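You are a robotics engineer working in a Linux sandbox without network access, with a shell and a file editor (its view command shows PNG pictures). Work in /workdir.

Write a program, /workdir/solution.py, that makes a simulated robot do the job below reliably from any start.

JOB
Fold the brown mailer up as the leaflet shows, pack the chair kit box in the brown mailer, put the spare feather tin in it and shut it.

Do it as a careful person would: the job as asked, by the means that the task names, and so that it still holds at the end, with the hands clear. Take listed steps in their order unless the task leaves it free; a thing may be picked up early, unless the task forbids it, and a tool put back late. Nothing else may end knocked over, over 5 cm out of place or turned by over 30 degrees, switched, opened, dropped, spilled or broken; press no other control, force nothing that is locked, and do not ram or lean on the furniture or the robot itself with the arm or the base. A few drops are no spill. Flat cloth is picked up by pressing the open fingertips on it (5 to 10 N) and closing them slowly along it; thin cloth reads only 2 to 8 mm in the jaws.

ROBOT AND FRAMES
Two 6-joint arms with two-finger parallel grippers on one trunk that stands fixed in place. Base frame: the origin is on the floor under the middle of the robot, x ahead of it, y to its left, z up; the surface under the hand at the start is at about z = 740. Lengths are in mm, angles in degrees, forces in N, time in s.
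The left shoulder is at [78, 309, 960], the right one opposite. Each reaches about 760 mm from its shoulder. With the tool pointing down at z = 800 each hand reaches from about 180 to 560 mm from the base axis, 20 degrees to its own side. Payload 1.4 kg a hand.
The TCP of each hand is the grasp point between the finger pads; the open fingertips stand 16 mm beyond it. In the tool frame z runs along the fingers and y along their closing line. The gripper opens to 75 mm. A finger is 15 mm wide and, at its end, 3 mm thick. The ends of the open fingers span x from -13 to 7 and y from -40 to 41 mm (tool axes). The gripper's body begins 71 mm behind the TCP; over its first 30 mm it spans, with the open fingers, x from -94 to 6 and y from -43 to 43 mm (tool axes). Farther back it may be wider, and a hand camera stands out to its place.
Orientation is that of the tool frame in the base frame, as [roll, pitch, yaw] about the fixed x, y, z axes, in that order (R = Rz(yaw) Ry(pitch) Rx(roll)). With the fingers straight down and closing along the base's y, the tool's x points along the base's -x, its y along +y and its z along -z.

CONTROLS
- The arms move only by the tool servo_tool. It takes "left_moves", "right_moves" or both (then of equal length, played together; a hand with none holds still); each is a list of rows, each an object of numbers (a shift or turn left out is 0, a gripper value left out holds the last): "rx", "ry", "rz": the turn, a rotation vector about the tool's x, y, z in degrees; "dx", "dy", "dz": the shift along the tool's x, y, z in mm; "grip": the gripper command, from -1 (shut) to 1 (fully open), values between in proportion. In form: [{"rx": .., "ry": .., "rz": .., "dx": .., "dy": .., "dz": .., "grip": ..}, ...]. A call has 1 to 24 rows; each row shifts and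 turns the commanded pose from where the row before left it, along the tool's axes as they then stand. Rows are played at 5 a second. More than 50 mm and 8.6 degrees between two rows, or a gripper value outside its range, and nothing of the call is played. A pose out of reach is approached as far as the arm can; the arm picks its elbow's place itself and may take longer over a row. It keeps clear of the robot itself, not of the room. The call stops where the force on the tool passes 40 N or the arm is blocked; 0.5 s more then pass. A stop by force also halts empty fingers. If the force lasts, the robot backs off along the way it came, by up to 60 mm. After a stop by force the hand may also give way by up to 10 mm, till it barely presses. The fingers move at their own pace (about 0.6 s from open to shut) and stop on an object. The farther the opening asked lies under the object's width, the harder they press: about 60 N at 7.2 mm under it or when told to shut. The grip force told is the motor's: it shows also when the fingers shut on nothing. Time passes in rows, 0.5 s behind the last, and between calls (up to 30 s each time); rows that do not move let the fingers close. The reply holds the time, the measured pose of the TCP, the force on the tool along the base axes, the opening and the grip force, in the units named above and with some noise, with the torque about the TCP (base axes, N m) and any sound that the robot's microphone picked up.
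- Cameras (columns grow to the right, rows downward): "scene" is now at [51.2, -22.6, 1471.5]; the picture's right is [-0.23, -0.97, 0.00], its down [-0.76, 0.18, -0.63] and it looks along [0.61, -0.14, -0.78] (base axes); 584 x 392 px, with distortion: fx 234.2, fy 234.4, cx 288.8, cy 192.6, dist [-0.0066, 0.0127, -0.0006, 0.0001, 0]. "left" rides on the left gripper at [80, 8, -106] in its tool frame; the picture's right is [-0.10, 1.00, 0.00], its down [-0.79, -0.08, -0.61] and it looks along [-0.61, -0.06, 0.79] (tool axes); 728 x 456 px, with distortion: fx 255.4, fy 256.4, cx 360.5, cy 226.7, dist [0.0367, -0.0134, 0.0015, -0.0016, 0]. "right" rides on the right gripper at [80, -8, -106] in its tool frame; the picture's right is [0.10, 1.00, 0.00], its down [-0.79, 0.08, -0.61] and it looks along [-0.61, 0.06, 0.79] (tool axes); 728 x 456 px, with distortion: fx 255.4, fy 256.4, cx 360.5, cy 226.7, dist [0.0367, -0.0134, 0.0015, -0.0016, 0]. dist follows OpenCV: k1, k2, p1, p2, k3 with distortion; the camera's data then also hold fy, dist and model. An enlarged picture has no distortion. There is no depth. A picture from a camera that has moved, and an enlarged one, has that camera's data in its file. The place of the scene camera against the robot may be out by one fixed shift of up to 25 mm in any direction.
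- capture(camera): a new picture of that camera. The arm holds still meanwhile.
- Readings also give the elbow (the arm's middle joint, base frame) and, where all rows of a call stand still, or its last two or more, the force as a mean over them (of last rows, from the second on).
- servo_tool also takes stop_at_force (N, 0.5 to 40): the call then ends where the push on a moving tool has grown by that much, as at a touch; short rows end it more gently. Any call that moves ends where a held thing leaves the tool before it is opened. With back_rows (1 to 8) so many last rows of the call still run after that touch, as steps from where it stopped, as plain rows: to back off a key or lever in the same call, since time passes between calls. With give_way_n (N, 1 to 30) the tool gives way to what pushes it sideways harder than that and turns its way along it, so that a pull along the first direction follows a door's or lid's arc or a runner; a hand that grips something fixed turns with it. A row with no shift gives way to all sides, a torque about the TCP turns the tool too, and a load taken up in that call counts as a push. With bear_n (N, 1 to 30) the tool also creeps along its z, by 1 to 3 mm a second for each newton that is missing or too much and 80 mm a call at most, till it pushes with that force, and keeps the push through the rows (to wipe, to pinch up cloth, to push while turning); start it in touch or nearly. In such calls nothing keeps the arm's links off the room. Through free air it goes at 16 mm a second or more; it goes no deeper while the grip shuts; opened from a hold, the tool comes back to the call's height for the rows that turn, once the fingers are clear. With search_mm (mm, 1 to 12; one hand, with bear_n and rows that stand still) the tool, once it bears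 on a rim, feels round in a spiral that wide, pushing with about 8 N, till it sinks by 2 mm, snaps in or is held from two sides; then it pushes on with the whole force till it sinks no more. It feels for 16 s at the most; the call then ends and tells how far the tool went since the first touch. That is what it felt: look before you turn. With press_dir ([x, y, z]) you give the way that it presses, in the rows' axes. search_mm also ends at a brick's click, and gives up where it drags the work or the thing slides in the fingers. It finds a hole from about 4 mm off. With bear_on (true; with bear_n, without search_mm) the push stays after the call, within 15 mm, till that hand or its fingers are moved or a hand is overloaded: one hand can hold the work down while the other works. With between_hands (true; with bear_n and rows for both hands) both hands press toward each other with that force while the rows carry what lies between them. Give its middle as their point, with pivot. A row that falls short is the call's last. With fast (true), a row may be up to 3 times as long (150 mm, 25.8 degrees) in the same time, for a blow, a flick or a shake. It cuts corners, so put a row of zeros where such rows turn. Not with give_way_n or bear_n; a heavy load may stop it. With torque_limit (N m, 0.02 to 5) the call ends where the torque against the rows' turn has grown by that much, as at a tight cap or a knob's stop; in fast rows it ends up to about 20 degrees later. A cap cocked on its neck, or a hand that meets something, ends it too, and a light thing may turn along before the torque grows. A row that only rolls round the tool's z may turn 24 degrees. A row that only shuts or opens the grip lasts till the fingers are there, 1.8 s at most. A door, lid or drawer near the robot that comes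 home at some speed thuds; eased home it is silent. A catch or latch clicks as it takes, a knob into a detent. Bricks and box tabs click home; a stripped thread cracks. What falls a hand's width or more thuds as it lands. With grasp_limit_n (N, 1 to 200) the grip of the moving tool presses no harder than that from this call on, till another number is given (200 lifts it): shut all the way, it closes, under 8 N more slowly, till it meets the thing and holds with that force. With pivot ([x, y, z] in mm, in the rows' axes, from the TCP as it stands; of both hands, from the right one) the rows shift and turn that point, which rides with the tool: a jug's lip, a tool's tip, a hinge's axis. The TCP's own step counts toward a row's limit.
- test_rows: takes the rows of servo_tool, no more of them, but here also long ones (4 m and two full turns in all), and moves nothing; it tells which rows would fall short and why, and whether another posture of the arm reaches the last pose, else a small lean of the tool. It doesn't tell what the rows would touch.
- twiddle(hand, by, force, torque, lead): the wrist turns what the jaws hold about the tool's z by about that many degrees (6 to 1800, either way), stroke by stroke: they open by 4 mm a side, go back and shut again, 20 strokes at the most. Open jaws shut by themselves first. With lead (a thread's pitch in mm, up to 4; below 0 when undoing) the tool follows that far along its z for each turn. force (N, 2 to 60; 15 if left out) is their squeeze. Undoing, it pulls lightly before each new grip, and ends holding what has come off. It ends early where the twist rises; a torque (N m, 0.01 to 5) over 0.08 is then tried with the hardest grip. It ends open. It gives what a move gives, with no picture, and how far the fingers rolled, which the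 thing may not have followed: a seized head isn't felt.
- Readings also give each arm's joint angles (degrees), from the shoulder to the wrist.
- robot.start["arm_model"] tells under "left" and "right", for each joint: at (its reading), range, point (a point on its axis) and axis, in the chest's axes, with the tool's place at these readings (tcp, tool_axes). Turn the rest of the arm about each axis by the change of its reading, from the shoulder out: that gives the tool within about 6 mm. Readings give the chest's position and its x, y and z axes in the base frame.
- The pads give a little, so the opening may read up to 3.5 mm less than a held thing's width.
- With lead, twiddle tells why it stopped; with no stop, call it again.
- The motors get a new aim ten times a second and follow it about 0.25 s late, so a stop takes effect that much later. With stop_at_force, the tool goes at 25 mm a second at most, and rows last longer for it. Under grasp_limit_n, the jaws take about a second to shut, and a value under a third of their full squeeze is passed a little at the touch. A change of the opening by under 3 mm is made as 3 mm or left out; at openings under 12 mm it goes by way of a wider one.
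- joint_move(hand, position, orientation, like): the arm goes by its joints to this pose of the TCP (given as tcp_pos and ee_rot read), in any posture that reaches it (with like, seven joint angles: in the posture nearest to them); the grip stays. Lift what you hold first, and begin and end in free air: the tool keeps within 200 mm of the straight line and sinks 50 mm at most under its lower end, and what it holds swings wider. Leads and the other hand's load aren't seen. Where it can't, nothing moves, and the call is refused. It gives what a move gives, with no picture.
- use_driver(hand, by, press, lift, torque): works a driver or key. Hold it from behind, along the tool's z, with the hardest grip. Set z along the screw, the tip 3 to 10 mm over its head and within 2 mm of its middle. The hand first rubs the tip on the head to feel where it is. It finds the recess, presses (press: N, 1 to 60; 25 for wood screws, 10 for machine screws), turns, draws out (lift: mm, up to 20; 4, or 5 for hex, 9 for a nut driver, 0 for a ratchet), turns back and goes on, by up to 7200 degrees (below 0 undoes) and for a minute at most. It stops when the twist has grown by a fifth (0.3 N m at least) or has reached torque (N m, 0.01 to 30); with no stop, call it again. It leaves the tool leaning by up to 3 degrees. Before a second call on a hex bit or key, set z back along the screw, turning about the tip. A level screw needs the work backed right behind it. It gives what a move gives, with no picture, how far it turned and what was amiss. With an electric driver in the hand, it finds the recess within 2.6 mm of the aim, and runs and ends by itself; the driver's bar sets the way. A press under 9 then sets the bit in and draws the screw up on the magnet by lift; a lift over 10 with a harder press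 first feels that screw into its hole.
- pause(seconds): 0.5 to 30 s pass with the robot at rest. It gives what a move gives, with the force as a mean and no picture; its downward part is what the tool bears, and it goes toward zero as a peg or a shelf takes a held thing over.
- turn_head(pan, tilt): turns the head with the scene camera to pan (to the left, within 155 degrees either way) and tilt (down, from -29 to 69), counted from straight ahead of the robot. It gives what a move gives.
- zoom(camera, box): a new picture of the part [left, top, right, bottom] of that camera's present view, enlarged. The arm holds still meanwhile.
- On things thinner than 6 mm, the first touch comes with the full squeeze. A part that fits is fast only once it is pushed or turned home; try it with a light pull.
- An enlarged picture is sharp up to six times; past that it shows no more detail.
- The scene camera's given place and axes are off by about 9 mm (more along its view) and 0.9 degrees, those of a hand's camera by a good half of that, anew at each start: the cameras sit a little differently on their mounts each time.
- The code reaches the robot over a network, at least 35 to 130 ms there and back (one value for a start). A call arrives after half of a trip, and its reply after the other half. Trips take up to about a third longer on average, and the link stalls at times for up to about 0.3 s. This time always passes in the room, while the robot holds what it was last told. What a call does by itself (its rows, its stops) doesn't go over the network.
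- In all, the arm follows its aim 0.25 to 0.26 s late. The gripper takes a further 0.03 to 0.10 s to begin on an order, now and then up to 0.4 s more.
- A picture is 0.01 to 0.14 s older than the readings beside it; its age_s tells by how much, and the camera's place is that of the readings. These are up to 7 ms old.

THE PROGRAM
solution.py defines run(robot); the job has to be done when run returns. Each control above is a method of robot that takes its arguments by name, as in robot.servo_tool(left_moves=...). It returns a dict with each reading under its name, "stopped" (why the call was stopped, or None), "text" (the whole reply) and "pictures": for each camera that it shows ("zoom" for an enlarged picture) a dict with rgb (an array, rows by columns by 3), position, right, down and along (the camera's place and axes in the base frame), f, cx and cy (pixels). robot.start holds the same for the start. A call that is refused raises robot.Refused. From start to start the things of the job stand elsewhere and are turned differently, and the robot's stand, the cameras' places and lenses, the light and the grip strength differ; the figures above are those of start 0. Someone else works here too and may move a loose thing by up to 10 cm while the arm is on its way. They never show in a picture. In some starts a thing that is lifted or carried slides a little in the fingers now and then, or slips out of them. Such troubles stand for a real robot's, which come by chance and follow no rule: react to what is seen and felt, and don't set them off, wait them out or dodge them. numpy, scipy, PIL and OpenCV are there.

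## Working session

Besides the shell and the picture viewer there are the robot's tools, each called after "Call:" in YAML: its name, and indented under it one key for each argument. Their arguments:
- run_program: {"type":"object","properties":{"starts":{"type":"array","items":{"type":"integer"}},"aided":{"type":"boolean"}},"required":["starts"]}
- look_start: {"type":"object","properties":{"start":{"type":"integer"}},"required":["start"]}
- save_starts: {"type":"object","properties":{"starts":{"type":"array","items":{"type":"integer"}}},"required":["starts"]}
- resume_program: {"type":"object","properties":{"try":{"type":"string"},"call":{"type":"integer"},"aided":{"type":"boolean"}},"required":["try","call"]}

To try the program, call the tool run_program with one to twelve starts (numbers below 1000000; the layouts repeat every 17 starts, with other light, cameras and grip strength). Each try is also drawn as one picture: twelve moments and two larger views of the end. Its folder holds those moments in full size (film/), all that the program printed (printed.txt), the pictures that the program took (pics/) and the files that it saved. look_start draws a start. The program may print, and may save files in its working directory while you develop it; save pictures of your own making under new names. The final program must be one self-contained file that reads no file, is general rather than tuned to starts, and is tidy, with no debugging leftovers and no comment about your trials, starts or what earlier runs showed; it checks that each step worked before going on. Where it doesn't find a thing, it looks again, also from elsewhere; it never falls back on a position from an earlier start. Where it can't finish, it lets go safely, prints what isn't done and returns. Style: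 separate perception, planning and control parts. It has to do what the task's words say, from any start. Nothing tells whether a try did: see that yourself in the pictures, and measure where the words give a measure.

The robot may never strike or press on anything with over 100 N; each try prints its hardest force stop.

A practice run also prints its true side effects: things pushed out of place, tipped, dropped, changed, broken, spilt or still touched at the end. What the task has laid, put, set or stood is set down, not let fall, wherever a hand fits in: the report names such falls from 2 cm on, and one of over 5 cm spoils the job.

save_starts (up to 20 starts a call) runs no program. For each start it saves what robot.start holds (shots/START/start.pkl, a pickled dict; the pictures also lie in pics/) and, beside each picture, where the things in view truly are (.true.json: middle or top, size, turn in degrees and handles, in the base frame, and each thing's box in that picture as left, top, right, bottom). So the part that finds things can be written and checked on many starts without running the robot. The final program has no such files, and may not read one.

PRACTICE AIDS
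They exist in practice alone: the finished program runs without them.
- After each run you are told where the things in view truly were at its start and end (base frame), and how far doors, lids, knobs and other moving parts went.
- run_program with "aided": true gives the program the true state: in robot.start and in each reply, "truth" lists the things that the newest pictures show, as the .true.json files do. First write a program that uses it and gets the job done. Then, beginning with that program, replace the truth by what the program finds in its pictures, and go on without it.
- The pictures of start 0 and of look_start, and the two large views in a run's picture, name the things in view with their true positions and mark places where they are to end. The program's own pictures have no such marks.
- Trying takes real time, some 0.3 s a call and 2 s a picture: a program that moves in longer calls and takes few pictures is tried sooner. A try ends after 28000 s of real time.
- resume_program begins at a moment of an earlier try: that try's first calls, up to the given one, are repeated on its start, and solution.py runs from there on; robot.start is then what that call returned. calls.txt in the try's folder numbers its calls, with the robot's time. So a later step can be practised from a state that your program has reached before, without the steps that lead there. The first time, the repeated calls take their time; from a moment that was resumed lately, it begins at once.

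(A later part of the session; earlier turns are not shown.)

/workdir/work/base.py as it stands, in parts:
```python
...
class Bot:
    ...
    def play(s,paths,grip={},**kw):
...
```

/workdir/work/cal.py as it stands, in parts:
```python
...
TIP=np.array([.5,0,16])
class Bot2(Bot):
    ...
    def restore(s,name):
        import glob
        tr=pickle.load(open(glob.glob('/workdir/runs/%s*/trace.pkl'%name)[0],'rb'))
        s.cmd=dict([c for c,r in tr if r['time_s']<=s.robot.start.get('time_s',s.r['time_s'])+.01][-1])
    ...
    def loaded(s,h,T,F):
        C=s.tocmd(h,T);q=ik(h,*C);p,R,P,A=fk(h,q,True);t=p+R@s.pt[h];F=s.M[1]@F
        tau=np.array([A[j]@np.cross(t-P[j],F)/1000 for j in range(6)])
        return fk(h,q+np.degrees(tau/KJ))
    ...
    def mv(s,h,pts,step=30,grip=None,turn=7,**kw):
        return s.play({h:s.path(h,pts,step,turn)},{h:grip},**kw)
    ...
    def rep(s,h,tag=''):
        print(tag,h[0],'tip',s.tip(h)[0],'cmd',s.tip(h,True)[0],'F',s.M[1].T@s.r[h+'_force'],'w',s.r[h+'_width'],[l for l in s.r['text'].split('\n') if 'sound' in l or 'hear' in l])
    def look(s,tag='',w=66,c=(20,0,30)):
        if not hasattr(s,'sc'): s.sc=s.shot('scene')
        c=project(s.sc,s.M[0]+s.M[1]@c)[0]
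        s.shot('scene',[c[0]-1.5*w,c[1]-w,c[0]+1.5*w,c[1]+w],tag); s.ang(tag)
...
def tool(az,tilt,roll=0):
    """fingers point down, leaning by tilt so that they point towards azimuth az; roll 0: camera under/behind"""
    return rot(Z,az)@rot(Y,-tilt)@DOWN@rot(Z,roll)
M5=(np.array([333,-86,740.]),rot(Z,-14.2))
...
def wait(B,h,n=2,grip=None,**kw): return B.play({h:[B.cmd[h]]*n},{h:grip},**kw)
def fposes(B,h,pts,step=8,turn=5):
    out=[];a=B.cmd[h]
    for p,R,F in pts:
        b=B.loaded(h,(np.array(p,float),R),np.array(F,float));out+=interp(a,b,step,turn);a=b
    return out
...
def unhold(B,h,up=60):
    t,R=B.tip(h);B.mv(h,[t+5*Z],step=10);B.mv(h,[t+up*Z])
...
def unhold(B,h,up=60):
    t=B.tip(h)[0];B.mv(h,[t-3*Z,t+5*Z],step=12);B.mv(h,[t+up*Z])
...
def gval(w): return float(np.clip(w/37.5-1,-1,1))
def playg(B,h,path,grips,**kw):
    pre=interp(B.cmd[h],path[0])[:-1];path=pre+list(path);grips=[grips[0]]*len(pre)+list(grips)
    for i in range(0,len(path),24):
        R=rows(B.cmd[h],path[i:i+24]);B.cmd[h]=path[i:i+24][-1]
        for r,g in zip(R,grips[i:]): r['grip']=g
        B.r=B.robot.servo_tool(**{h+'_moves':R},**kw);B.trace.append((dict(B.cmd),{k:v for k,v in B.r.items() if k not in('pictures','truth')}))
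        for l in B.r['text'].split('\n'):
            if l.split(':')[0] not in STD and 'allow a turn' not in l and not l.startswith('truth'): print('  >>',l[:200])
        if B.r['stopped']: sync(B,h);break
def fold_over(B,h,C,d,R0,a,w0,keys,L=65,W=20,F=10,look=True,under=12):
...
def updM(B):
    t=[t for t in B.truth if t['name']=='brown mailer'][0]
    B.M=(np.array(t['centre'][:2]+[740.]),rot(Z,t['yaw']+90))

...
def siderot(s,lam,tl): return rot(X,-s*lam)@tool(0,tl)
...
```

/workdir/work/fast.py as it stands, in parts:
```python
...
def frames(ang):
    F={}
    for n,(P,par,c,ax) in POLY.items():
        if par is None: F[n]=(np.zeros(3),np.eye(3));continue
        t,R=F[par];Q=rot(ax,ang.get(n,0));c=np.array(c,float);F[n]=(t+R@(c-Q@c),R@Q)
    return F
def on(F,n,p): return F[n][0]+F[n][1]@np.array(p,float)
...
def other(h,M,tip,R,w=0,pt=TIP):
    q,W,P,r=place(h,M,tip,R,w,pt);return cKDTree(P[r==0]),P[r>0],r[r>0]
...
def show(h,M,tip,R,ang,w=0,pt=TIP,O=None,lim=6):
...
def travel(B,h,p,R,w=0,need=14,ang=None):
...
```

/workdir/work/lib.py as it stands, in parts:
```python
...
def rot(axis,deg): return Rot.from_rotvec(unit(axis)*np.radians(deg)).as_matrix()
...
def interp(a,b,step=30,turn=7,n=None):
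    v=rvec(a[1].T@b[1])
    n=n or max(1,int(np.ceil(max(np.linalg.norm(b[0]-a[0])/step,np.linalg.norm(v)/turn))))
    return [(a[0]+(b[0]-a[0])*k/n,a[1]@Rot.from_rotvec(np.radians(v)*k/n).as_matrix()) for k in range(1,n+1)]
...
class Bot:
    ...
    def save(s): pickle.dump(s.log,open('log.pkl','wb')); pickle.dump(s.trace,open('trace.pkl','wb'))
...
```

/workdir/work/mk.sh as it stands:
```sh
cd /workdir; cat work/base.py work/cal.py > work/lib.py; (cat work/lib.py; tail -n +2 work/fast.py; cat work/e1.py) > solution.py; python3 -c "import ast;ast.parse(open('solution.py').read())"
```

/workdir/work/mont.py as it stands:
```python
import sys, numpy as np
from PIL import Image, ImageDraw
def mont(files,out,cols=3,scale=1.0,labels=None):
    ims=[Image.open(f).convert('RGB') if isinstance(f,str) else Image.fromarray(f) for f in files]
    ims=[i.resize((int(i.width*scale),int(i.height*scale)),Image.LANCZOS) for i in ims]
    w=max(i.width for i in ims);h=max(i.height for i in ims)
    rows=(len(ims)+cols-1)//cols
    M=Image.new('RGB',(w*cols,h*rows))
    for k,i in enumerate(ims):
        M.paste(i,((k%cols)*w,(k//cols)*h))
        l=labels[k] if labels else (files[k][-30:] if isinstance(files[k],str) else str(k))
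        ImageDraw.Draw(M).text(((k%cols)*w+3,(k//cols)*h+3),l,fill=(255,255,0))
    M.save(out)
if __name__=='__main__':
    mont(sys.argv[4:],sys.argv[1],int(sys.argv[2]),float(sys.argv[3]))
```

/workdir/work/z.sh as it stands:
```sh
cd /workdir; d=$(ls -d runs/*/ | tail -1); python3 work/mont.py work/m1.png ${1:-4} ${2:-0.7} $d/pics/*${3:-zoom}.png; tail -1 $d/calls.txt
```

View /workdir/work/m1.png

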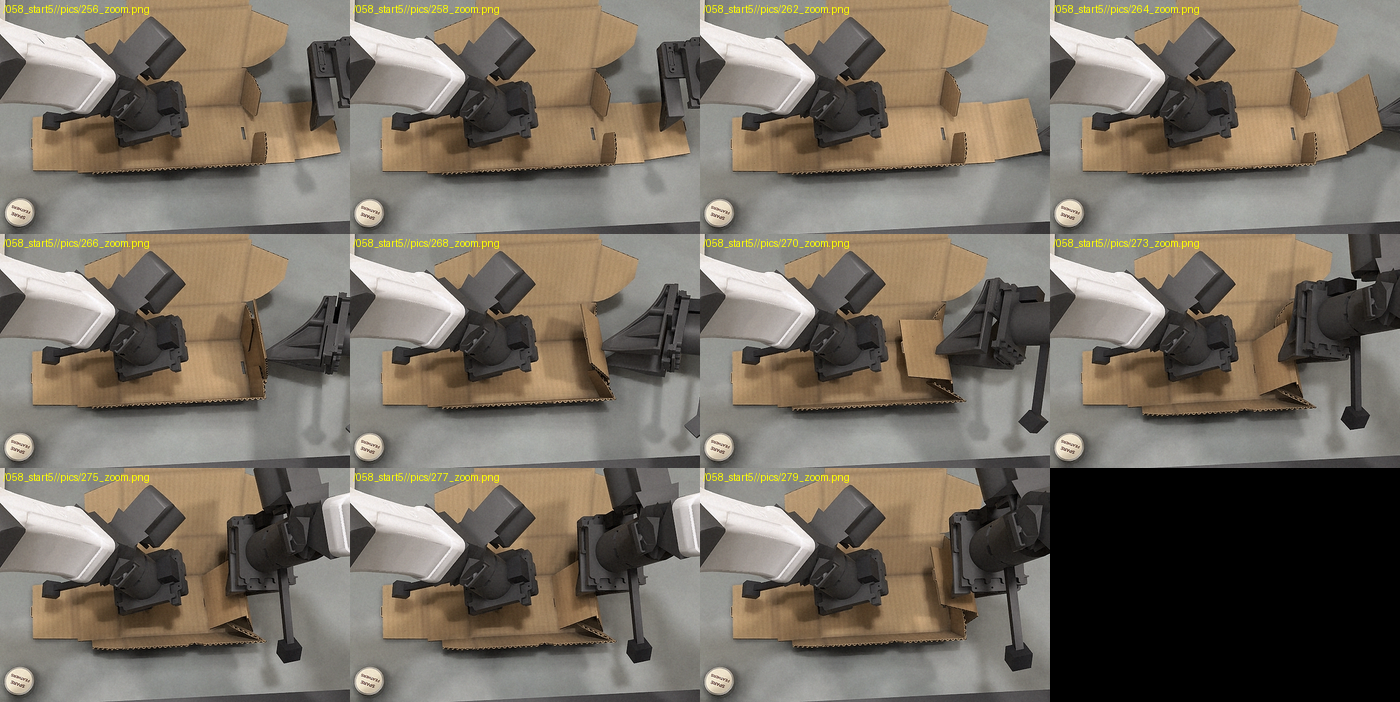

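```bash
cd /workdir
cat >> work/cal.py <<'E'
def sidekey(s,ow,beta,a,lam,w,F,u,tl=20):
    n='l' if s>0 else 'r';wt=min(90,max(0,(beta-15)*.62));Fr=frames({n+'ow':ow,n+'wt':wt,n+'iw':beta-wt});R=siderot(s,lam,tl)
    m=Fr[n+'iw'][1][:,2];pi=on(Fr,n+'iw',(u,s*(175.2+a),0));inw=-s*R[:,1]
    if w is None: k=Fr[n+'ow'][1][:,2];w=(pi-on(Fr,n+'ow',(u,s*120,0)))@k/(inw@k)
    return pi-inw*w/2-m*2.5*max(0,inw@m),R,w,F*m
SIDEK=[[(2,18,49,58,0,1.5,-26),(15,27,49,62,0,1.5,-26),(35,33,49,64,0,1.5,-22),(58,38,49,60,0,1.5,-16)],
 [(76,42,49,48,30,2,-10),(85,55,49,38,66,2,-5)],[(86,75,49,33,70,2,-5),(86,95,48,28,None,2,-5)],[(86,120,46,20,None,1,-5),(87,145,44,12,None,0,-5)],[(88,165,43,5,None,0,-5),(90,180,42,0,None,0,-5)]]
def roll_side(B,h,s,groups,F=15):
    last=0;B.pt[h]=TIP
    for keys in groups:
        path=[];gr=[];a=B.cmd[h]
        for k in keys:
            tip,R,w,f=sidekey(s,*k);w-=0 if k[4] is not None else (k[1]-95)/85*14-2
            b=B.loaded(h,(tip,R),f);n=max(2,len(interp(a,b,9,5)),int(abs(w-last)/4));path+=interp(a,b,n=n);gr+=[gval(last+(w-last)*(i+1)/n) for i in range(n)];a=b;last=w
        playg(B,h,path,gr,grasp_limit_n=F);B.rep(h,'w%.0f'%w);B.look(str(k[:2]));B.save()
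E
sed -i "s/        if B.r\['stopped'\]: sync(B,h);break/        if B.r['stopped']: B.save();raise SystemExit('STOP')/" work/cal.py
cd work; cat > t.py <<'E'
from fast import *
import lib;lib.frames=frames;lib.on=on
M=(np.array([340,-148,740.]),rot(Z,0));h='right';A=dict(bw=58,fw=68,rwg=14,rfe=88,rbe=88)
O=other('left',M,[0,60,3],tool(-90,22))
for g in SIDEK:
  for k in g:
    tip,R,w,f=sidekey(-1,*k);wt=min(90,max(0,(k[1]-15)*.62));print(k[:2],tip,'%.0f'%w,show(h,M,tip,R,dict(A,row=k[0],rwt=wt,riw=k[1]-wt),w,O=O,lim=4))
E
cd ..; cat > work/e1.py <<'E'
def run(robot):
    B=Bot2(robot,M5);B.restore('058');h='right';L='left';B.M=(np.array([340,-148,740.]),rot(Z,0))
    roll_side(B,h,-1,SIDEK)
    wait(B,h,4,gval(30));B.look('open');t,R=B.tip(h,True);B.mv(h,[t-70*R[:,2]]);B.look('free');B.save()
E
bash work/mk.sh; cd work; python3 t.py; sed -n 208,218p ../runs/058_start5/calls.txt
```

```text
(2, 18) [ -26.  -222.5   17.3] 0 r34 b1 riw/f+ -1@8 riw/f- -0@9 other 273
(15, 27) [ -26.  -211.5   50.8] 0 r28 b1 riw/f+ -0@-0 riw/f- 2@-0 other 252
(35, 33) [ -22.  -182.8   87.9] 0 r27 b5 riw/f+ -1@0 riw/f- 1@0 other 215
(58, 38) [ -16.  -137.3  112.2] 0 r27 b11 riw/f+ -1@0 riw/f- -1@0 other 165
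(76, 42) [ -10.  -107.6  104.6] 30 r37 b17 riw/f+ -1@-0 other 126
(85, 55) [ -5.  -96.2  85.1] 66 r36 b22 riw/f+ -1@-0 other 67
(86, 75) [ -5.  -87.6  70.4] 70 r33 b22 riw/f+ -1@0 other 55
(86, 95) [ -5.  -81.4  57.8] 60 r32 b22 row/f- -1@-0 riw/f+ -1@-0 other 56
(86, 120) [ -5.  -83.5  42.3] 50 r31 b22 row/f- -1@-0 riw/f+ -1@-0 other 58
(87, 145) [ -5.  -89.   30.6] 35 r31 b22 rfe/f- 3@-0 row/f- -0@-0 riw/f+ -1@-0 other 61
(88, 165) [ -5.  -95.2  25.2] 21 r32 b22 rfe/f- 3@3 row/f- -0@-0 rwt/f- 2@36 riw/f+ -0@-0 other 59
(90, 180) [ -5.  -99.9  24.6] 10 r32 b22 rfe/f- 2@30 row/f- -0@45 rwt/f+ 1@45 rwt/f- -0@45 riw/f+ 0@0 other 47
208 286.3 s zoom
209 286.4 s capture
210 286.5 s zoom
211 289.0 s servo_tool
212 290.1 s servo_tool
213 291.5 s servo_tool
214 291.6 s zoom
215 294.0 s servo_tool
216 294.1 s zoom
217 296.5 s servo_tool
218 296.6 s zoom
```

Call:
resume_program:
  try: "058_start5"
  call: 214
  aided: true

```text
start 5: the program ran to its end; ended at 304 s after 15 calls; force stops 0; side effects: mailer is still touched; picture: runs/059_start5/film.png
truly, at the start (base frame, mm): brown mailer middle [333.0, -86.0, 741.0], turned -104.0 degrees; chair kit box middle [415.0, 236.0, 751.0], turned 153.0 degrees; brown mailer inside top [337.0, -87.0, 743.0], turned -104.0 degrees; spare feather tin middle [224.0, 109.0, 749.0], turned 68.0 degrees; brown mailer front wall middle [252.0, -66.0, 741.0], turned to 0.0 degrees (shut 90.0, open 0.0); brown mailer back wall middle [415.0, -107.0, 741.0], turned to -0.0 degrees (shut 90.0, open 0.0); brown mailer left inner wall middle [384.0, 114.0, 741.0], turned to -0.0 degrees (shut 90.0, open 0.0); brown mailer right outer wall middle [300.0, -218.0, 741.0], turned to -0.0 degrees (shut 90.0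, open 0.0); brown mailer right front ear middle [223.0, -185.0, 741.0], turned to -0.0 degrees (shut 90.0, open 0.0); brown mailer right back ear middle [383.0, -225.0, 741.0], turned to 0.0 degrees (shut 90.0, open 0.0); brown mailer left wall top middle [375.0, 81.0, 741.0], turned to -0.0 degrees (shut 90.0, open 0.0); brown mailer right wall top middle [291.0, -253.0, 741.0], turned to -0.0 degrees (shut 90.0, open 0.0); brown mailer left outer wall middle [366.0, 46.0, 741.0], turned to -0.0 degrees (shut 90.0, open 0.0); brown mailer left front ear middle [283.0, 53.0, 741.0], turned to -0.0 degrees (shut 90.0, open 0.0); brown mailer left back ear middle [443.0, 13.0, 741.0], turned to 0.0 degrees (shut 90.0, open 0.0); brown mailer lid middle [495.0, -127.0, 741.0], turned to -0.0 degrees (shut 90.0, open 0.0)
truly, at the end (base frame, mm): brown mailer middle [341.0, -148.0, 741.0], turned -90.0 degrees; chair kit box middle [415.0, 236.0, 751.0], turned 153.0 degrees; brown mailer inside top [345.0, -148.0, 743.0], turned -90.0 degrees; spare feather tin middle [224.0, 109.0, 749.0], turned 68.0 degrees; brown mailer left outer wall middle [340.0, -12.0, 742.0], turned to 0.1 degrees (shut 90.0, open 0.0); brown mailer left front ear middle [277.0, -26.0, 770.0], turned to -1.1 degrees (shut 90.0, open 0.0); brown mailer front wall middle [277.0, -148.0, 771.0], turned to 68.3 degrees (shut 90.0, open 0.0); brown mailer left back ear middle [409.0, -26.0, 768.0], turned to -1.1 degrees (shut 90.0, open 0.0); brown mailer back wall middle [410.0, -148.0, 769.0], turned to 57.9 degrees (shut 90.0, open 0.0); brown mailer left wall top middle [340.0, 24.0, 742.0], turned to 1.2 degrees (shut 90.0, open 0.0); brown mailer right inner wall middle [341.0, -349.0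, 772.0], turned to 15.9 degrees (shut 90.0, open 0.0); brown mailer right wall top middle [341.0, -319.0, 756.0], turned to 0.6 degrees (shut 90.0, open 0.0); brown mailer left inner wall middle [340.0, 59.0, 743.0], turned to 0.5 degrees (shut 90.0, open 0.0); brown mailer left lid wing middle [452.0, -32.0, 839.0], turned to 0.8 degrees (shut 90.0, open 0.0); brown mailer lid middle [453.0, -148.0, 839.0], turned to 0.9 degrees (shut 90.0, open 0.0); brown mailer right outer wall middle [341.0, -284.0, 748.0], turned to 12.3 degrees (shut 90.0, open 0.0)
truly, parts that move: brown mailer front wall turns from 90 (shut) to 0 (open) degrees: 0 at the start, 0 to 68.3 on the way, 68.3 at the end; brown mailer back wall turns from 90 (shut) to 0 (open) degrees: -0 at the start, -0 to 57.9 on the way, 57.9 at the end; brown mailer left inner wall turns from 90 (shut) to 0 (open) degrees: -0 at the start, -0 to 0.5 on the way, 0.5 at the end; brown mailer right outer wall turns from 90 (shut) to 0 (open) degrees: -0 at the start, -0 to 35.1 on the way, 12.3 at the end; brown mailer right front ear turns from 90 (shut) to 0 (open) degrees: -0 at the start, -0 to 80.4 on the way, 80.3 at the end; brown mailer right back ear turns from 90 (shut) to 0 (open) degrees: 0 at the start, 0 to 75.8 on the way, 75.8 at the end; brown mailer left wall top turns from 90 (shut) to 0 (open) degrees: -0 at the start, -0 to 1.2 on the way, 1.2 at the end; brown mailer right wall top turns from 90 (shut) to 0 (open) degrees: -0 at the start, -1.2 to 7.3 on the way, 0.6 at the end
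  >> right hand out of reach, approached as far as the arm can: row 9 (row 9: the arm would meet the robot's body; short by 8.0 mm and 0.0 degrees)
w0 r tip [ -27.3 -202.6   58.4] cmd [ -17.9 -134.4  112.9] F [-0.8 -0.9 -0.9] w 0.0 []
(58, 38) M[340.0, -148.0, 741.0] -90.0 t0 riw=26 rwt=7 lfe=-1 fw=68 lbe=-1 bw=58 row=18 lwt=1 rfe=80 rbe=76 liw=0 llwg=1
  >> right hand out of reach, approached as far as the arm can: row 1 (row 1: the arm would meet the robot's body; short by 4.0 mm and 2.0 degrees)
w66 r tip [ -27.3 -202.7   58.5] cmd [ -9.3 -94.   82.9] F [ 0.  -1.8 -1.6] w 4.0 []
(85, 55) M[341.0, -148.0, 741.0] -90.0 t0 riw=26 rwt=7 lfe=-1 fw=68 lbe=-1 bw=58 row=20 lwt=1 rfe=80 rbe=76 liw=0 llwg=1
  >> right hand out of reach, approached as far as the arm can: row 1 (row 1: the arm would meet the robot's body; short by 8.0 mm and 3.0 degrees)
w62 r tip [ -27.1 -201.9   58.7] cmd [ -9.8 -82.6  54. ] F [-0.7 -1.3 -1.2] w 67.7 []
(86, 95) M[341.0, -148.0, 741.0] -90.0 t0 riw=26 rwt=7 lfe=-1 fw=68 lbe=-1 bw=58 row=35 lwt=1 rfe=80 rbe=76 liw=0 llwg=1
  >> right hand out of reach, approached as far as the arm can: row 1 (row 1: the arm would meet the robot's body; short by 4.0 mm and 3.0 degrees)
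w29 r tip [ -26.7 -201.7   60.8] cmd [ -5.  -89.   30.6] F [ 0.5 -2.6 -1.7] w 58.7 []
(87, 145) M[341.0, -148.0, 741.0] -90.0 t0 riw=26 rwt=7 lfe=-1 fw=68 lbe=-1 bw=58 row=34 lwt=1 rfe=80 rbe=76 liw=0 llwg=1
w-2 r tip [ -26.2 -201.4   59.9] cmd [ -5.  -99.9  24.6] F [ 0.9 -3.4 -1.9] w 25.2 []
(90, 180) M[341.0, -148.0, 741.0] -90.0 t0 riw=24 rwt=6 lfe=-1 fw=68 lbe=-1 bw=58 row=27 lwt=1 rfe=80 rbe=76 liw=0 llwg=1
open M[341.0, -148.0, 741.0] -90.0 t0 riw=24 rwt=5 lfe=-1 fw=68 lbe=-1 bw=58 row=30 lwt=1 rfe=80 rbe=76 liw=0 llwg=1
free M[341.0, -148.0, 741.0] -90.0 t0 lfe=-1 fw=68 lbe=-1 bw=58 lwt=1 riw=16 rwt=1 liw=0 llwg=1 l=1 row=12 rfe=80
```

```bash
cd /workdir; python3 - <<'E'
s=open('/workdir/work/cal.py').read()
s=s.replace("        if B.r['stopped']: B.save();raise SystemExit('STOP')","        if B.r['stopped'] or 'out of reach' in B.r['text']: B.save();raise SystemExit('STOP')")
s=s.replace("SIDEK=[[(2,18,49,58,0,1.5,-26),(15,27,49,62,0,1.5,-26),(35,33,49,64,0,1.5,-22),(58,38,49,60,0,1.5,-16)],\n [(76,42,49,48,30,2,-10),(85,55,49,38,66,2,-5)]","SIDEK=[[(2,18,49,58,0,1.5,-22,12),(15,27,49,62,0,1.5,-16,10),(35,33,49,64,0,1.5,-10,10),(58,38,49,60,0,1.5,-5,12)],\n [(76,42,49,48,30,2,-5,15),(85,55,49,38,66,2,-5,17)]")
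s=s.replace("def sidekey(s,ow,beta,a,lam,w,F,u,tl=20)","def sidekey(s,ow,beta,a,lam,w,F,u,tl=17)")
open('/workdir/work/cal.py','w').write(s)
E
bash work/mk.sh; cd work; python3 t.py
```

```text
(2, 18) [ -22.  -222.5   17.3] 0 r26 b18 riw/f+ -1@8 riw/f- -0@12 other 272
(15, 27) [ -16.  -211.5   50.8] 0 r16 b28 riw/f+ -0@0 riw/f- 2@0 other 251
(35, 33) [ -10.  -182.8   87.9] 0 r15 b34 riw/f+ -1@-0 riw/f- 1@-0 other 213
(58, 38) [  -5.  -137.3  112.2] 0 r30 b35 riw/f+ -1@0 riw/f- -0@0 other 162
(76, 42) [  -5.  -107.6  104.6] 30 r38 b30 riw/f+ -1@0 other 126
(85, 55) [ -5.  -96.2  85.1] 66 r39 b27 riw/f+ -1@0 other 67
(86, 75) [ -5.  -87.6  70.4] 70 r37 b27 riw/f+ -1@0 other 55
(86, 95) [ -5.  -81.4  57.8] 60 r35 b27 row/f- -1@0 riw/f+ -1@0 other 56
(86, 120) [ -5.  -83.5  42.3] 50 r34 b27 row/f- -0@-0 riw/f+ -1@-0 other 59
(87, 145) [ -5.  -89.   30.6] 35 r34 b27 rfe/f- 3@-0 row/f- -0@-0 riw/f+ -1@-0 other 61
(88, 165) [ -5.  -95.2  25.2] 21 r35 b27 rfe/f- 3@3 row/f- -0@0 rwt/f- 2@41 riw/f+ -0@0 other 58
(90, 180) [ -5.  -99.9  24.6] 10 r36 b27 rfe/f- 2@7 row/f- -0@36 rwt/f+ 1@36 rwt/f- -0@36 riw/f+ -0@-0 other 46
```

Call:
resume_program:
  try: "058_start5"
  call: 214
  aided: true

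```text
start 5: the program ran to its end; ended at 309 s after 15 calls; force stops 0; side effects: mailer is still touched; mailer right inner is still touched; picture: runs/060_start5/film.png
truly, at the start (base frame, mm): brown mailer middle [333.0, -86.0, 741.0], turned -104.0 degrees; chair kit box middle [415.0, 236.0, 751.0], turned 153.0 degrees; brown mailer inside top [337.0, -87.0, 743.0], turned -104.0 degrees; spare feather tin middle [224.0, 109.0, 749.0], turned 68.0 degrees; brown mailer front wall middle [252.0, -66.0, 741.0], turned to 0.0 degrees (shut 90.0, open 0.0); brown mailer back wall middle [415.0, -107.0, 741.0], turned to -0.0 degrees (shut 90.0, open 0.0); brown mailer left inner wall middle [384.0, 114.0, 741.0], turned to -0.0 degrees (shut 90.0, open 0.0); brown mailer right outer wall middle [300.0, -218.0, 741.0], turned to -0.0 degrees (shut 90.0, open 0.0); brown mailer right front ear middle [223.0, -185.0, 741.0], turned to -0.0 degrees (shut 90.0, open 0.0); brown mailer right back ear middle [383.0, -225.0, 741.0], turned to 0.0 degrees (shut 90.0, open 0.0); brown mailer left wall top middle [375.0, 81.0, 741.0], turned to -0.0 degrees (shut 90.0, open 0.0); brown mailer right wall top middle [291.0, -253.0, 741.0], turned to -0.0 degrees (shut 90.0, open 0.0); brown mailer left outer wall middle [366.0, 46.0, 741.0], turned to -0.0 degrees (shut 90.0, open 0.0); brown mailer left front ear middle [283.0, 53.0, 741.0], turned to -0.0 degrees (shut 90.0, open 0.0); brown mailer left back ear middle [443.0, 13.0, 741.0], turned to 0.0 degrees (shut 90.0, open 0.0); brown mailer lid middle [495.0, -127.0, 741.0], turned to -0.0 degrees (shut 90.0, open 0.0)
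truly, at the end (base frame, mm): brown mailer middle [341.0, -149.0, 741.0], turned -90.0 degrees; chair kit box middle [415.0, 236.0, 751.0], turned 153.0 degrees; brown mailer inside top [345.0, -149.0, 743.0], turned -90.0 degrees; spare feather tin middle [224.0, 109.0, 749.0], turned 68.0 degrees; brown mailer right inner wall middle [341.0, -251.0, 817.0], turned to 79.2 degrees (shut 90.0, open 0.0); brown mailer right wall top middle [341.0, -281.0, 804.0], turned to 17.5 degrees (shut 90.0, open 0.0); brown mailer right front ear middle [299.0, -253.0, 779.0], turned to 80.4 degrees (shut 90.0, open 0.0); brown mailer left outer wall middle [341.0, -13.0, 742.0], turned to 0.2 degrees (shut 90.0, open 0.0); brown mailer right outer wall middle [341.0, -266.0, 771.0], turned to 64.5 degrees (shut 90.0, open 0.0); brown mailer left front ear middle [277.0, -26.0, 770.0], turned to -1.1 degrees (shut 90.0, open 0.0); brown mailer front wall middle [277.0, -149.0, 771.0], turned to 68.3 degrees (shut 90.0, open 0.0); brown mailer left back ear middle [409.0, -26.0, 768.0], turned to -1.0 degrees (shut 90.0, open 0.0); brown mailer back wall middle [410.0, -149.0, 769.0], turned to 58.3 degrees (shut 90.0, open 0.0); brown mailer right back ear middle [390.0, -254.0, 779.0], turned to 75.9 degrees (shut 90.0, open 0.0); brown mailer left wall top middle [341.0, 23.0, 742.0], turned to 1.1 degrees (shut 90.0, open 0.0); brown mailer right lid wing middle [447.0, -264.0, 842.0], turned to 14.0 degrees (shut 90.0, open 0.0)
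truly, parts that move: brown mailer front wall turns from 90 (shut) to 0 (open) degrees: 0 at the start, 0 to 68.3 on the way, 68.3 at the end; brown mailer back wall turns from 90 (shut) to 0 (open) degrees: -0 at the start, -0 to 58.3 on the way, 58.3 at the end; brown mailer left inner wall turns from 90 (shut) to 0 (open) degrees: -0 at the start, -0 to 0.5 on the way, 0.5 at the end; brown mailer right outer wall turns from 90 (shut) to 0 (open) degrees: -0 at the start, -0 to 91.8 on the way, 64.5 at the end; brown mailer right front ear turns from 90 (shut) to 0 (open) degrees: -0 at the start, -0 to 94.1 on the way, 80.4 at the end; brown mailer right back ear turns from 90 (shut) to 0 (open) degrees: 0 at the start, 0 to 92.8 on the way, 75.9 at the end; brown mailer left wall top turns from 90 (shut) to 0 (open) degrees: -0 at the start, -0 to 1.2 on the way, 1.1 at the end; brown mailer right wall top turns from 90 (shut) to 0 (open) degrees: -0 at the start, -0 to 38.7 on the way, 17.5 at the end
w0 r tip [  -6.5 -135.1  109.3] cmd [  -6.4 -134.5  113. ] F [ 1.  -3.2 -1.1] w 0.0 []
(58, 38) M[341.0, -148.0, 741.0] -90.0 t0 riw=29 rwt=8 lfe=-1 fw=68 lbe=-1 row=60 rfe=80 bw=58 lwt=1 rbe=76 rlwg=14 liw=0
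w66 r tip [ -7.1 -91.6  85.9] cmd [ -9.  -94.1  83.1] F [-1.7 -1.4 -1.1] w 66.2 []
(85, 55) M[341.0, -148.0, 741.0] -90.0 t0 riw=36 rwt=12 row=91 rfe=92 lfe=-1 rbe=92 fw=68 lbe=-1 bw=58 lwt=1 rlwg=14 liw=0
w62 r tip [ -6.9 -79.6  56.7] cmd [ -9.3 -82.6  54.2] F [ 0.4 -1.6  2.6] w 61.6 []
(86, 95) M[341.0, -148.0, 741.0] -90.0 t0 rwt=17 riw=76 row=92 rfe=94 rbe=93 lfe=-1 fw=68 lbe=-1 bw=58 lwt=1 rlwg=14 liw=0
w29 r tip [ -3.3 -88.2  31.5] cmd [ -5.  -89.   30.6] F [ 2.8 -0.1  0.8] w 35.3 []
(87, 145) M[341.0, -148.0, 741.0] -90.0 t0 riw=131 row=90 rwt=14 rfe=90 rbe=90 lfe=-1 fw=68 lbe=-1 bw=58 lwt=1 rlwg=14 liw=0
w-2 r tip [ -3.4 -95.   27.8] cmd [ -5.  -99.9  24.6] F [ 0.6 -0.3  3.6] w 20.2 []
(90, 180) M[341.0, -148.0, 741.0] -90.0 t0 riw=125 row=90 rwt=39 rfe=90 rbe=90 lfe=-1 fw=68 lbe=-1 bw=58 lwt=1 rlwg=14 liw=0
open M[341.0, -148.0, 741.0] -90.0 t0 riw=124 row=90 rwt=33 rfe=90 rbe=90 lfe=-1 fw=68 lbe=-1 bw=58 lwt=1 rlwg=14 liw=0
free M[341.0, -149.0, 741.0] -90.0 t0 riw=79 rwt=18 rfe=80 row=64 lfe=-1 fw=68 lbe=-1 bw=58 rbe=76 lwt=1 rlwg=14 liw=0
```

```bash
cd /workdir; bash work/z.sh 4 0.6; python3 - <<'E'
import pickle
for c,r in pickle.load(open('runs/060_start5/trace.pkl','rb')): print(r['time_s'],r['right_width'],r['right_gripper_force'],[l for l in r['text'].split('\n') if 'sound' in l or 'click' in l])
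E
```

```text
229 308.9 s zoom
295.9 0.0 28.1 []
299.9 66.2 0.2 []
301.4 61.6 0.3 []
303.6 35.3 0.5 []
305.7 20.2 9.4 []
307.5 30.2 0.2 []
308.8 30.2 0.1 []
```

View /workdir/work/m1.png

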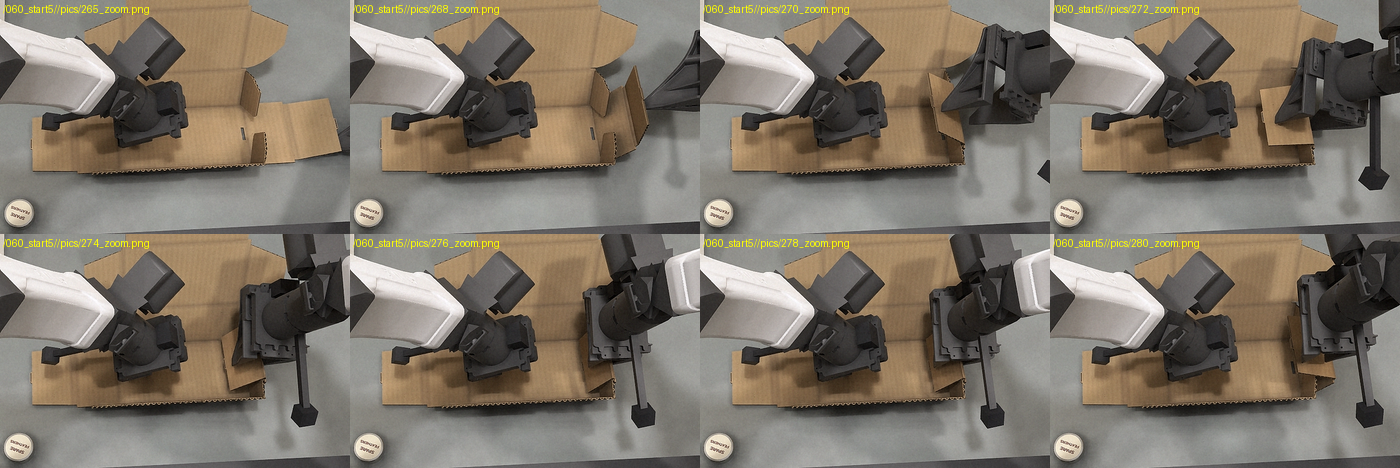

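```bash
cd /workdir; sed -n 215,229p runs/060_start5/calls.txt | tr '\n' ';'; cat > work/e1.py <<'E'
def run(robot):
    B=Bot2(robot,M5);B.restore('060');h='right';L='left';B.M=(np.array([341,-148,740.]),rot(Z,0))
    for F in (15,25,40,200):
        wait(B,h,6,-1,grasp_limit_n=F);B.rep(h,'g%.1f'%B.r['right_gripper_force']);B.look(str(F));B.save()
    wait(B,h,4,gval(30));B.look('open');t,R=B.tip(h,True);B.mv(h,[t-70*R[:,2]]);B.look('free');B.save()
E
bash work/mk.sh
```

```text
215 295.9 s servo_tool;216 295.9 s capture;217 296.1 s zoom;218 299.9 s servo_tool;219 300.0 s zoom;220 301.4 s servo_tool;221 301.6 s zoom;222 303.6 s servo_tool;223 303.7 s zoom;224 305.7 s servo_tool;225 305.8 s zoom;226 307.5 s servo_tool;227 307.6 s zoom;228 308.8 s servo_tool;229 308.9 s zoom;
```

Call:
resume_program:
  try: "060_start5"
  call: 225
  aided: true

```text
start 5: the program ran to its end; ended at 317 s after 13 calls; force stops 0; side effects: mailer is still touched; picture: runs/061_start5/film.png
truly, at the start (base frame, mm): brown mailer middle [333.0, -86.0, 741.0], turned -104.0 degrees; chair kit box middle [415.0, 236.0, 751.0], turned 153.0 degrees; brown mailer inside top [337.0, -87.0, 743.0], turned -104.0 degrees; spare feather tin middle [224.0, 109.0, 749.0], turned 68.0 degrees; brown mailer front wall middle [252.0, -66.0, 741.0], turned to 0.0 degrees (shut 90.0, open 0.0); brown mailer back wall middle [415.0, -107.0, 741.0], turned to -0.0 degrees (shut 90.0, open 0.0); brown mailer left inner wall middle [384.0, 114.0, 741.0], turned to -0.0 degrees (shut 90.0, open 0.0); brown mailer right outer wall middle [300.0, -218.0, 741.0], turned to -0.0 degrees (shut 90.0, open 0.0); brown mailer right front ear middle [223.0, -185.0, 741.0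], turned to -0.0 degrees (shut 90.0, open 0.0); brown mailer right back ear middle [383.0, -225.0, 741.0], turned to 0.0 degrees (shut 90.0, open 0.0); brown mailer left wall top middle [375.0, 81.0, 741.0], turned to -0.0 degrees (shut 90.0, open 0.0); brown mailer right wall top middle [291.0, -253.0, 741.0], turned to -0.0 degrees (shut 90.0, open 0.0); brown mailer left outer wall middle [366.0, 46.0, 741.0], turned to -0.0 degrees (shut 90.0, open 0.0); brown mailer left front ear middle [283.0, 53.0, 741.0], turned to -0.0 degrees (shut 90.0, open 0.0); brown mailer left back ear middle [443.0, 13.0, 741.0], turned to 0.0 degrees (shut 90.0, open 0.0); brown mailer lid middle [495.0, -127.0, 741.0], turned to -0.0 degrees (shut 90.0, open 0.0)
truly, at the end (base frame, mm): brown mailer middle [341.0, -149.0, 741.0], turned -90.0 degrees; chair kit box middle [415.0, 236.0, 751.0], turned 153.0 degrees; brown mailer inside top [345.0, -149.0, 743.0], turned -90.0 degrees; spare feather tin middle [224.0, 109.0, 749.0], turned 68.0 degrees; brown mailer right inner wall middle [341.0, -266.0, 813.0], turned to 71.0 degrees (shut 90.0, open 0.0); brown mailer right front ear middle [299.0, -253.0, 779.0], turned to 80.4 degrees (shut 90.0, open 0.0); brown mailer left outer wall middle [341.0, -13.0, 742.0], turned to 0.2 degrees (shut 90.0, open 0.0); brown mailer right wall top middle [341.0, -294.0, 795.0], turned to 31.0 degrees (shut 90.0, open 0.0); brown mailer left front ear middle [278.0, -26.0, 770.0], turned to -1.1 degrees (shut 90.0, open 0.0); brown mailer right outer wall middle [341.0, -273.0, 767.0], turned to 50.9 degrees (shut 90.0, open 0.0); brown mailer front wall middle [278.0, -149.0, 771.0], turned to 68.2 degrees (shut 90.0, open 0.0);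 brown mailer left back ear middle [409.0, -26.0, 768.0], turned to -1.0 degrees (shut 90.0, open 0.0); brown mailer back wall middle [409.0, -149.0, 770.0], turned to 59.3 degrees (shut 90.0, open 0.0); brown mailer right back ear middle [390.0, -254.0, 779.0], turned to 75.9 degrees (shut 90.0, open 0.0); brown mailer left wall top middle [341.0, 23.0, 742.0], turned to 1.1 degrees (shut 90.0, open 0.0); brown mailer right lid wing middle [446.0, -264.0, 843.0], turned to 14.0 degrees (shut 90.0, open 0.0)
truly, parts that move: brown mailer front wall turns from 90 (shut) to 0 (open) degrees: 0 at the start, 0 to 68.3 on the way, 68.2 at the end; brown mailer back wall turns from 90 (shut) to 0 (open) degrees: -0 at the start, -0 to 59.3 on the way, 59.3 at the end; brown mailer left inner wall turns from 90 (shut) to 0 (open) degrees: -0 at the start, -0 to 0.5 on the way, 0.5 at the end; brown mailer right outer wall turns from 90 (shut) to 0 (open) degrees: -0 at the start, -0 to 91.8 on the way, 50.9 at the end; brown mailer right front ear turns from 90 (shut) to 0 (open) degrees: -0 at the start, -0 to 94.1 on the way, 80.4 at the end; brown mailer right back ear turns from 90 (shut) to 0 (open) degrees: 0 at the start, 0 to 92.8 on the way, 75.9 at the end; brown mailer left wall top turns from 90 (shut) to 0 (open) degrees: -0 at the start, -0 to 1.2 on the way, 1.1 at the end; brown mailer right wall top turns from 90 (shut) to 0 (open) degrees: -0 at the start, -0 to 57.5 on the way, 31 at the end
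g10.7 r tip [ -4.  -98.6  27. ] cmd [ -6.  -99.9  24.6] F [-1.3 -0.5 -0.7] w 14.0 []
15 M[341.0, -148.0, 741.0] -90.0 t0 riw=122 row=90 rwt=50 rfe=90 rbe=90 lfe=-1 fw=68 lbe=-1 bw=58 lwt=1 rlwg=14 liw=0
g27.1 r tip [  -4.2 -100.1   26.5] cmd [ -6.  -99.9  24.6] F [-3.9 -1.4  3.8] w 8.3 []
25 M[341.0, -148.0, 741.0] -90.0 t0 riw=122 row=90 rwt=57 rfe=90 rbe=90 lfe=-1 fw=68 lbe=-1 bw=59 lwt=1 rlwg=14 liw=0
g38.4 r tip [  -4.1 -100.5   26.5] cmd [ -6.  -99.9  24.6] F [-1.  -0.5  2.2] w 8.3 []
40 M[341.0, -149.0, 741.0] -90.0 t0 riw=122 row=90 rwt=57 rfe=90 rbe=90 lfe=-1 fw=68 lbe=-1 bw=59 lwt=1 rlwg=14 liw=0
g37.9 r tip [  -4.1 -100.5   26.5] cmd [ -6.  -99.9  24.6] F [-0.8  0.   2.9] w 8.3 []
200 M[341.0, -149.0, 741.0] -90.0 t0 riw=122 row=90 rwt=58 rfe=90 rbe=90 lfe=-1 fw=68 lbe=-1 bw=59 lwt=1 rlwg=14 liw=0
open M[341.0, -149.0, 741.0] -90.0 t0 riw=113 row=89 rwt=48 rfe=89 rbe=89 lfe=-1 fw=68 lbe=-1 bw=59 lwt=1 rlwg=14 liw=0
free M[341.0, -149.0, 741.0] -90.0 t0 riw=71 rfe=80 rwt=31 lfe=-1 row=51 fw=68 lbe=-1 bw=59 rbe=76 lwt=1 rlwg=14 liw=0
```

```bash
cd /workdir
sed -n 225,238p runs/061_start5/calls.txt | tr '\n' ';'; cat > work/e1.py <<'E'
def run(robot):
    B=Bot2(robot,M5);B.restore('061');h='right';L='left';B.M=(np.array([341,-148,740.]),rot(Z,0))
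    t,R=B.tip(h,True)
    for F in (8,16,24,30):
        B.play({h:fposes(B,h,[(t-2*Z,R,-F*Z)],5)},grasp_limit_n=20);B.rep(h,'g%.1f'%B.r['right_gripper_force']);B.look(str(F));B.save()
    B.play({h:fposes(B,h,[(t-3*Z,R,-0*Z)],8)});B.look('unload')
    wait(B,h,4,gval(30));B.look('open');t,R=B.tip(h,True);B.mv(h,[t-70*R[:,2]]);B.look('free');B.save()
E
bash work/mk.sh
```

```text
225 305.8 s zoom;226 307.8 s servo_tool;227 307.9 s capture;228 308.0 s zoom;229 309.8 s servo_tool;230 309.9 s zoom;231 311.8 s servo_tool;232 311.9 s zoom;233 313.7 s servo_tool;234 313.8 s zoom;235 315.4 s servo_tool;236 315.5 s zoom;237 316.8 s servo_tool;238 316.9 s zoom;
```

Call:
resume_program:
  try: "061_start5"
  call: 230
  aided: true

```text
start 5: the program crashed; ended at 315 s after 6 calls; force stops 0; side effects: mailer is still touched; mailer right side is still touched; mailer right inner is still touched; picture: runs/062_start5/film.png
truly, at the start (base frame, mm): brown mailer middle [333.0, -86.0, 741.0], turned -104.0 degrees; chair kit box middle [415.0, 236.0, 751.0], turned 153.0 degrees; brown mailer inside top [337.0, -87.0, 743.0], turned -104.0 degrees; spare feather tin middle [224.0, 109.0, 749.0], turned 68.0 degrees; brown mailer front wall middle [252.0, -66.0, 741.0], turned to 0.0 degrees (shut 90.0, open 0.0); brown mailer back wall middle [415.0, -107.0, 741.0], turned to -0.0 degrees (shut 90.0, open 0.0); brown mailer left inner wall middle [384.0, 114.0, 741.0], turned to -0.0 degrees (shut 90.0, open 0.0); brown mailer right outer wall middle [300.0, -218.0, 741.0], turned to -0.0 degrees (shut 90.0, open 0.0); brown mailer right front ear middle [223.0, -185.0, 741.0], turned to -0.0 degrees (shut 90.0, open 0.0); brown mailer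 right back ear middle [383.0, -225.0, 741.0], turned to 0.0 degrees (shut 90.0, open 0.0); brown mailer left wall top middle [375.0, 81.0, 741.0], turned to -0.0 degrees (shut 90.0, open 0.0); brown mailer right wall top middle [291.0, -253.0, 741.0], turned to -0.0 degrees (shut 90.0, open 0.0); brown mailer left outer wall middle [366.0, 46.0, 741.0], turned to -0.0 degrees (shut 90.0, open 0.0); brown mailer left front ear middle [283.0, 53.0, 741.0], turned to -0.0 degrees (shut 90.0, open 0.0); brown mailer left back ear middle [443.0, 13.0, 741.0], turned to 0.0 degrees (shut 90.0, open 0.0); brown mailer lid middle [495.0, -127.0, 741.0], turned to -0.0 degrees (shut 90.0, open 0.0)
truly, at the end (base frame, mm): brown mailer middle [341.0, -149.0, 741.0], turned -90.0 degrees; brown mailer inside top [345.0, -149.0, 743.0], turned -90.0 degrees; spare feather tin middle [224.0, 109.0, 749.0], turned 68.0 degrees; brown mailer right inner wall middle [341.0, -246.0, 778.0], turned to 120.4 degrees (shut 90.0, open 0.0); brown mailer right outer wall middle [341.0, -252.0, 774.0], turned to 90.3 degrees (shut 90.0, open 0.0); brown mailer right wall top middle [341.0, -248.0, 808.0], turned to 59.2 degrees (shut 90.0, open 0.0); brown mailer right front ear middle [299.0, -249.0, 779.0], turned to 89.8 degrees (shut 90.0, open 0.0); brown mailer right back ear middle [389.0, -248.0, 780.0], turned to 89.9 degrees (shut 90.0, open 0.0); brown mailer left outer wall middle [341.0, -13.0, 742.0], turned to 0.1 degrees (shut 90.0, open 0.0); brown mailer left front ear middle [277.0, -26.0, 770.0], turned to -1.1 degrees (shut 90.0, open 0.0); brown mailer front wall middle [278.0, -149.0, 771.0], turned to 68.2 degrees (shut 90.0, open 0.0); brown mailer left back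 ear middle [409.0, -26.0, 768.0], turned to -1.0 degrees (shut 90.0, open 0.0); brown mailer back wall middle [409.0, -148.0, 770.0], turned to 59.3 degrees (shut 90.0, open 0.0); brown mailer left wall top middle [341.0, 23.0, 742.0], turned to 1.1 degrees (shut 90.0, open 0.0); brown mailer right lid wing middle [446.0, -264.0, 843.0], turned to 14.0 degrees (shut 90.0, open 0.0); brown mailer left inner wall middle [341.0, 58.0, 743.0], turned to 0.5 degrees (shut 90.0, open 0.0)
truly, parts that move: brown mailer front wall turns from 90 (shut) to 0 (open) degrees: 0 at the start, 0 to 68.3 on the way, 68.2 at the end; brown mailer back wall turns from 90 (shut) to 0 (open) degrees: -0 at the start, -0 to 59.3 on the way, 59.3 at the end; brown mailer left inner wall turns from 90 (shut) to 0 (open) degrees: -0 at the start, -0 to 0.5 on the way, 0.5 at the end; brown mailer right outer wall turns from 90 (shut) to 0 (open) degrees: -0 at the start, -0 to 90.4 on the way, 90.3 at the end; brown mailer right front ear turns from 90 (shut) to 0 (open) degrees: -0 at the start, -0 to 90 on the way, 89.8 at the end; brown mailer right back ear turns from 90 (shut) to 0 (open) degrees: 0 at the start, 0 to 90 on the way, 89.9 at the end; brown mailer left wall top turns from 90 (shut) to 0 (open) degrees: -0 at the start, -0 to 1.2 on the way, 1.1 at the end; brown mailer right wall top turns from 90 (shut) to 0 (open) degrees: -0 at the start, -0 to 59.2 on the way, 59.2 at the end
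g27.5 r tip [  -4.7 -100.5   25.2] cmd [ -26.5 -104.2   11.3] F [-4.3 -0.5 14.1] w 8.3 []
8 M[341.0, -149.0, 741.0] -90.0 t0 riw=121 row=90 rwt=58 rfe=90 rbe=90 lfe=-1 fw=68 lbe=-1 bw=59 lwt=1 rlwg=14 liw=0
g27.7 r tip [  -5.6 -101.1   24. ] cmd [ -47.5 -108.6    1.6] F [-5.5  1.4 22.1] w 8.6 []
16 M[341.0, -149.0, 741.0] -90.0 t0 riw=120 row=90 rwt=59 rfe=90 rbe=90 lfe=-1 fw=68 lbe=-1 bw=59 lwt=1 rlwg=14 liw=0
  >> right hand out of reach, approached as far as the arm can: row 1 (row 1: the arm would meet the robot's body; short by 3.0 mm and 1.0 degrees)
short
```

```bash
cd /workdir; cat >> work/cal.py <<'E'
def clamp_front(B,h,v,R,u0=-59,z=32):
    B.pt[h]=TIP;travel(B,h,[u0,v,85],R,50);B.mv(h,[[u0,v,z],[-54,v,z]],step=14);wait(B,h,5,-1,grasp_limit_n=40);B.rep(h,'clamp')
def sidekey(s,ow,beta,a,lam,w,F,u,tl=17):
    n='l' if s>0 else 'r';wt=min(90,max(beta/2,beta-8));Fr=frames({n+'ow':ow,n+'wt':wt,n+'iw':beta-wt});R=siderot(s,lam,tl)
    m=Fr[n+'iw'][1][:,2];pi=on(Fr,n+'iw',(u,s*(175.2+a),0));inw=-s*R[:,1]
    if w is None: k=Fr[n+'ow'][1][:,2];w=(pi-on(Fr,n+'ow',(u,s*120,0)))@k/(inw@k)
    return pi-inw*w/2-m*2.5*max(0,inw@m),R,w,F*m
SIDEK=[[(6,4,46,58,0,1.5,-8,12),(22,8,46,62,0,1.5,-8,10),(45,10,46,66,0,1.5,-8,10),(66,12,46,66,0,1.5,-5,12)],
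 [(82,20,46,58,20,2,-5,15),(86,40,46,44,56,2,-5)],[(86,65,46,35,70,2,-5),(86,95,45,28,None,2,-5)],[(86,120,44,20,None,1,-5),(87,145,43,12,None,0,-5)],[(88,165,42,5,None,0,-5),(90,180,42,0,None,0,-5)]]
E
cat > work/e1.py <<'E'
def run(robot):
    B=Bot2(robot,M5);B.restore('056');h='right';L='left';B.M=(np.array([339,-146,740.]),rot(Z,0));B.look('held')
    unhold(B,L,90);Rl=tool(-90,20);clamp_front(B,L,45,Rl);B.look('clamped');p=B.tip(L,True)[0];W=B.M[0]+B.M[1]@p;Rl=B.M[1]@Rl;updM(B);p=B.M[1].T@(W-B.M[0]);Rl=B.M[1].T@Rl
    Q=rot(X,-3.5);c=np.array([0,230,0]);B.mv(L,[(c+Q@(p-c)+3*Z,Q@Rl)],step=6,turn=2);B.look('tipped');B.save()
    R=siderot(-1,58,12);travel(B,h,[-8,-262,24],R);B.mv(h,[[-8,-256,9],[-8,-221,9]],step=9);B.rep(h,'in')
    B.play({L:fposes(B,L,[(p,Rl,0*Z),(p-2*Z,Rl,-6*Z)],5)});B.rep(L);B.look('down');B.save()
    roll_side(B,h,-1,SIDEK,25)
    wait(B,h,5,-1,grasp_limit_n=40);B.rep(h);B.look('shut');B.save()
    wait(B,h,4,gval(30));B.look('open');t,R=B.tip(h,True);B.mv(h,[t-70*R[:,2]]);B.look('free');B.save()
E
bash work/mk.sh
```

```text
(no output)
```

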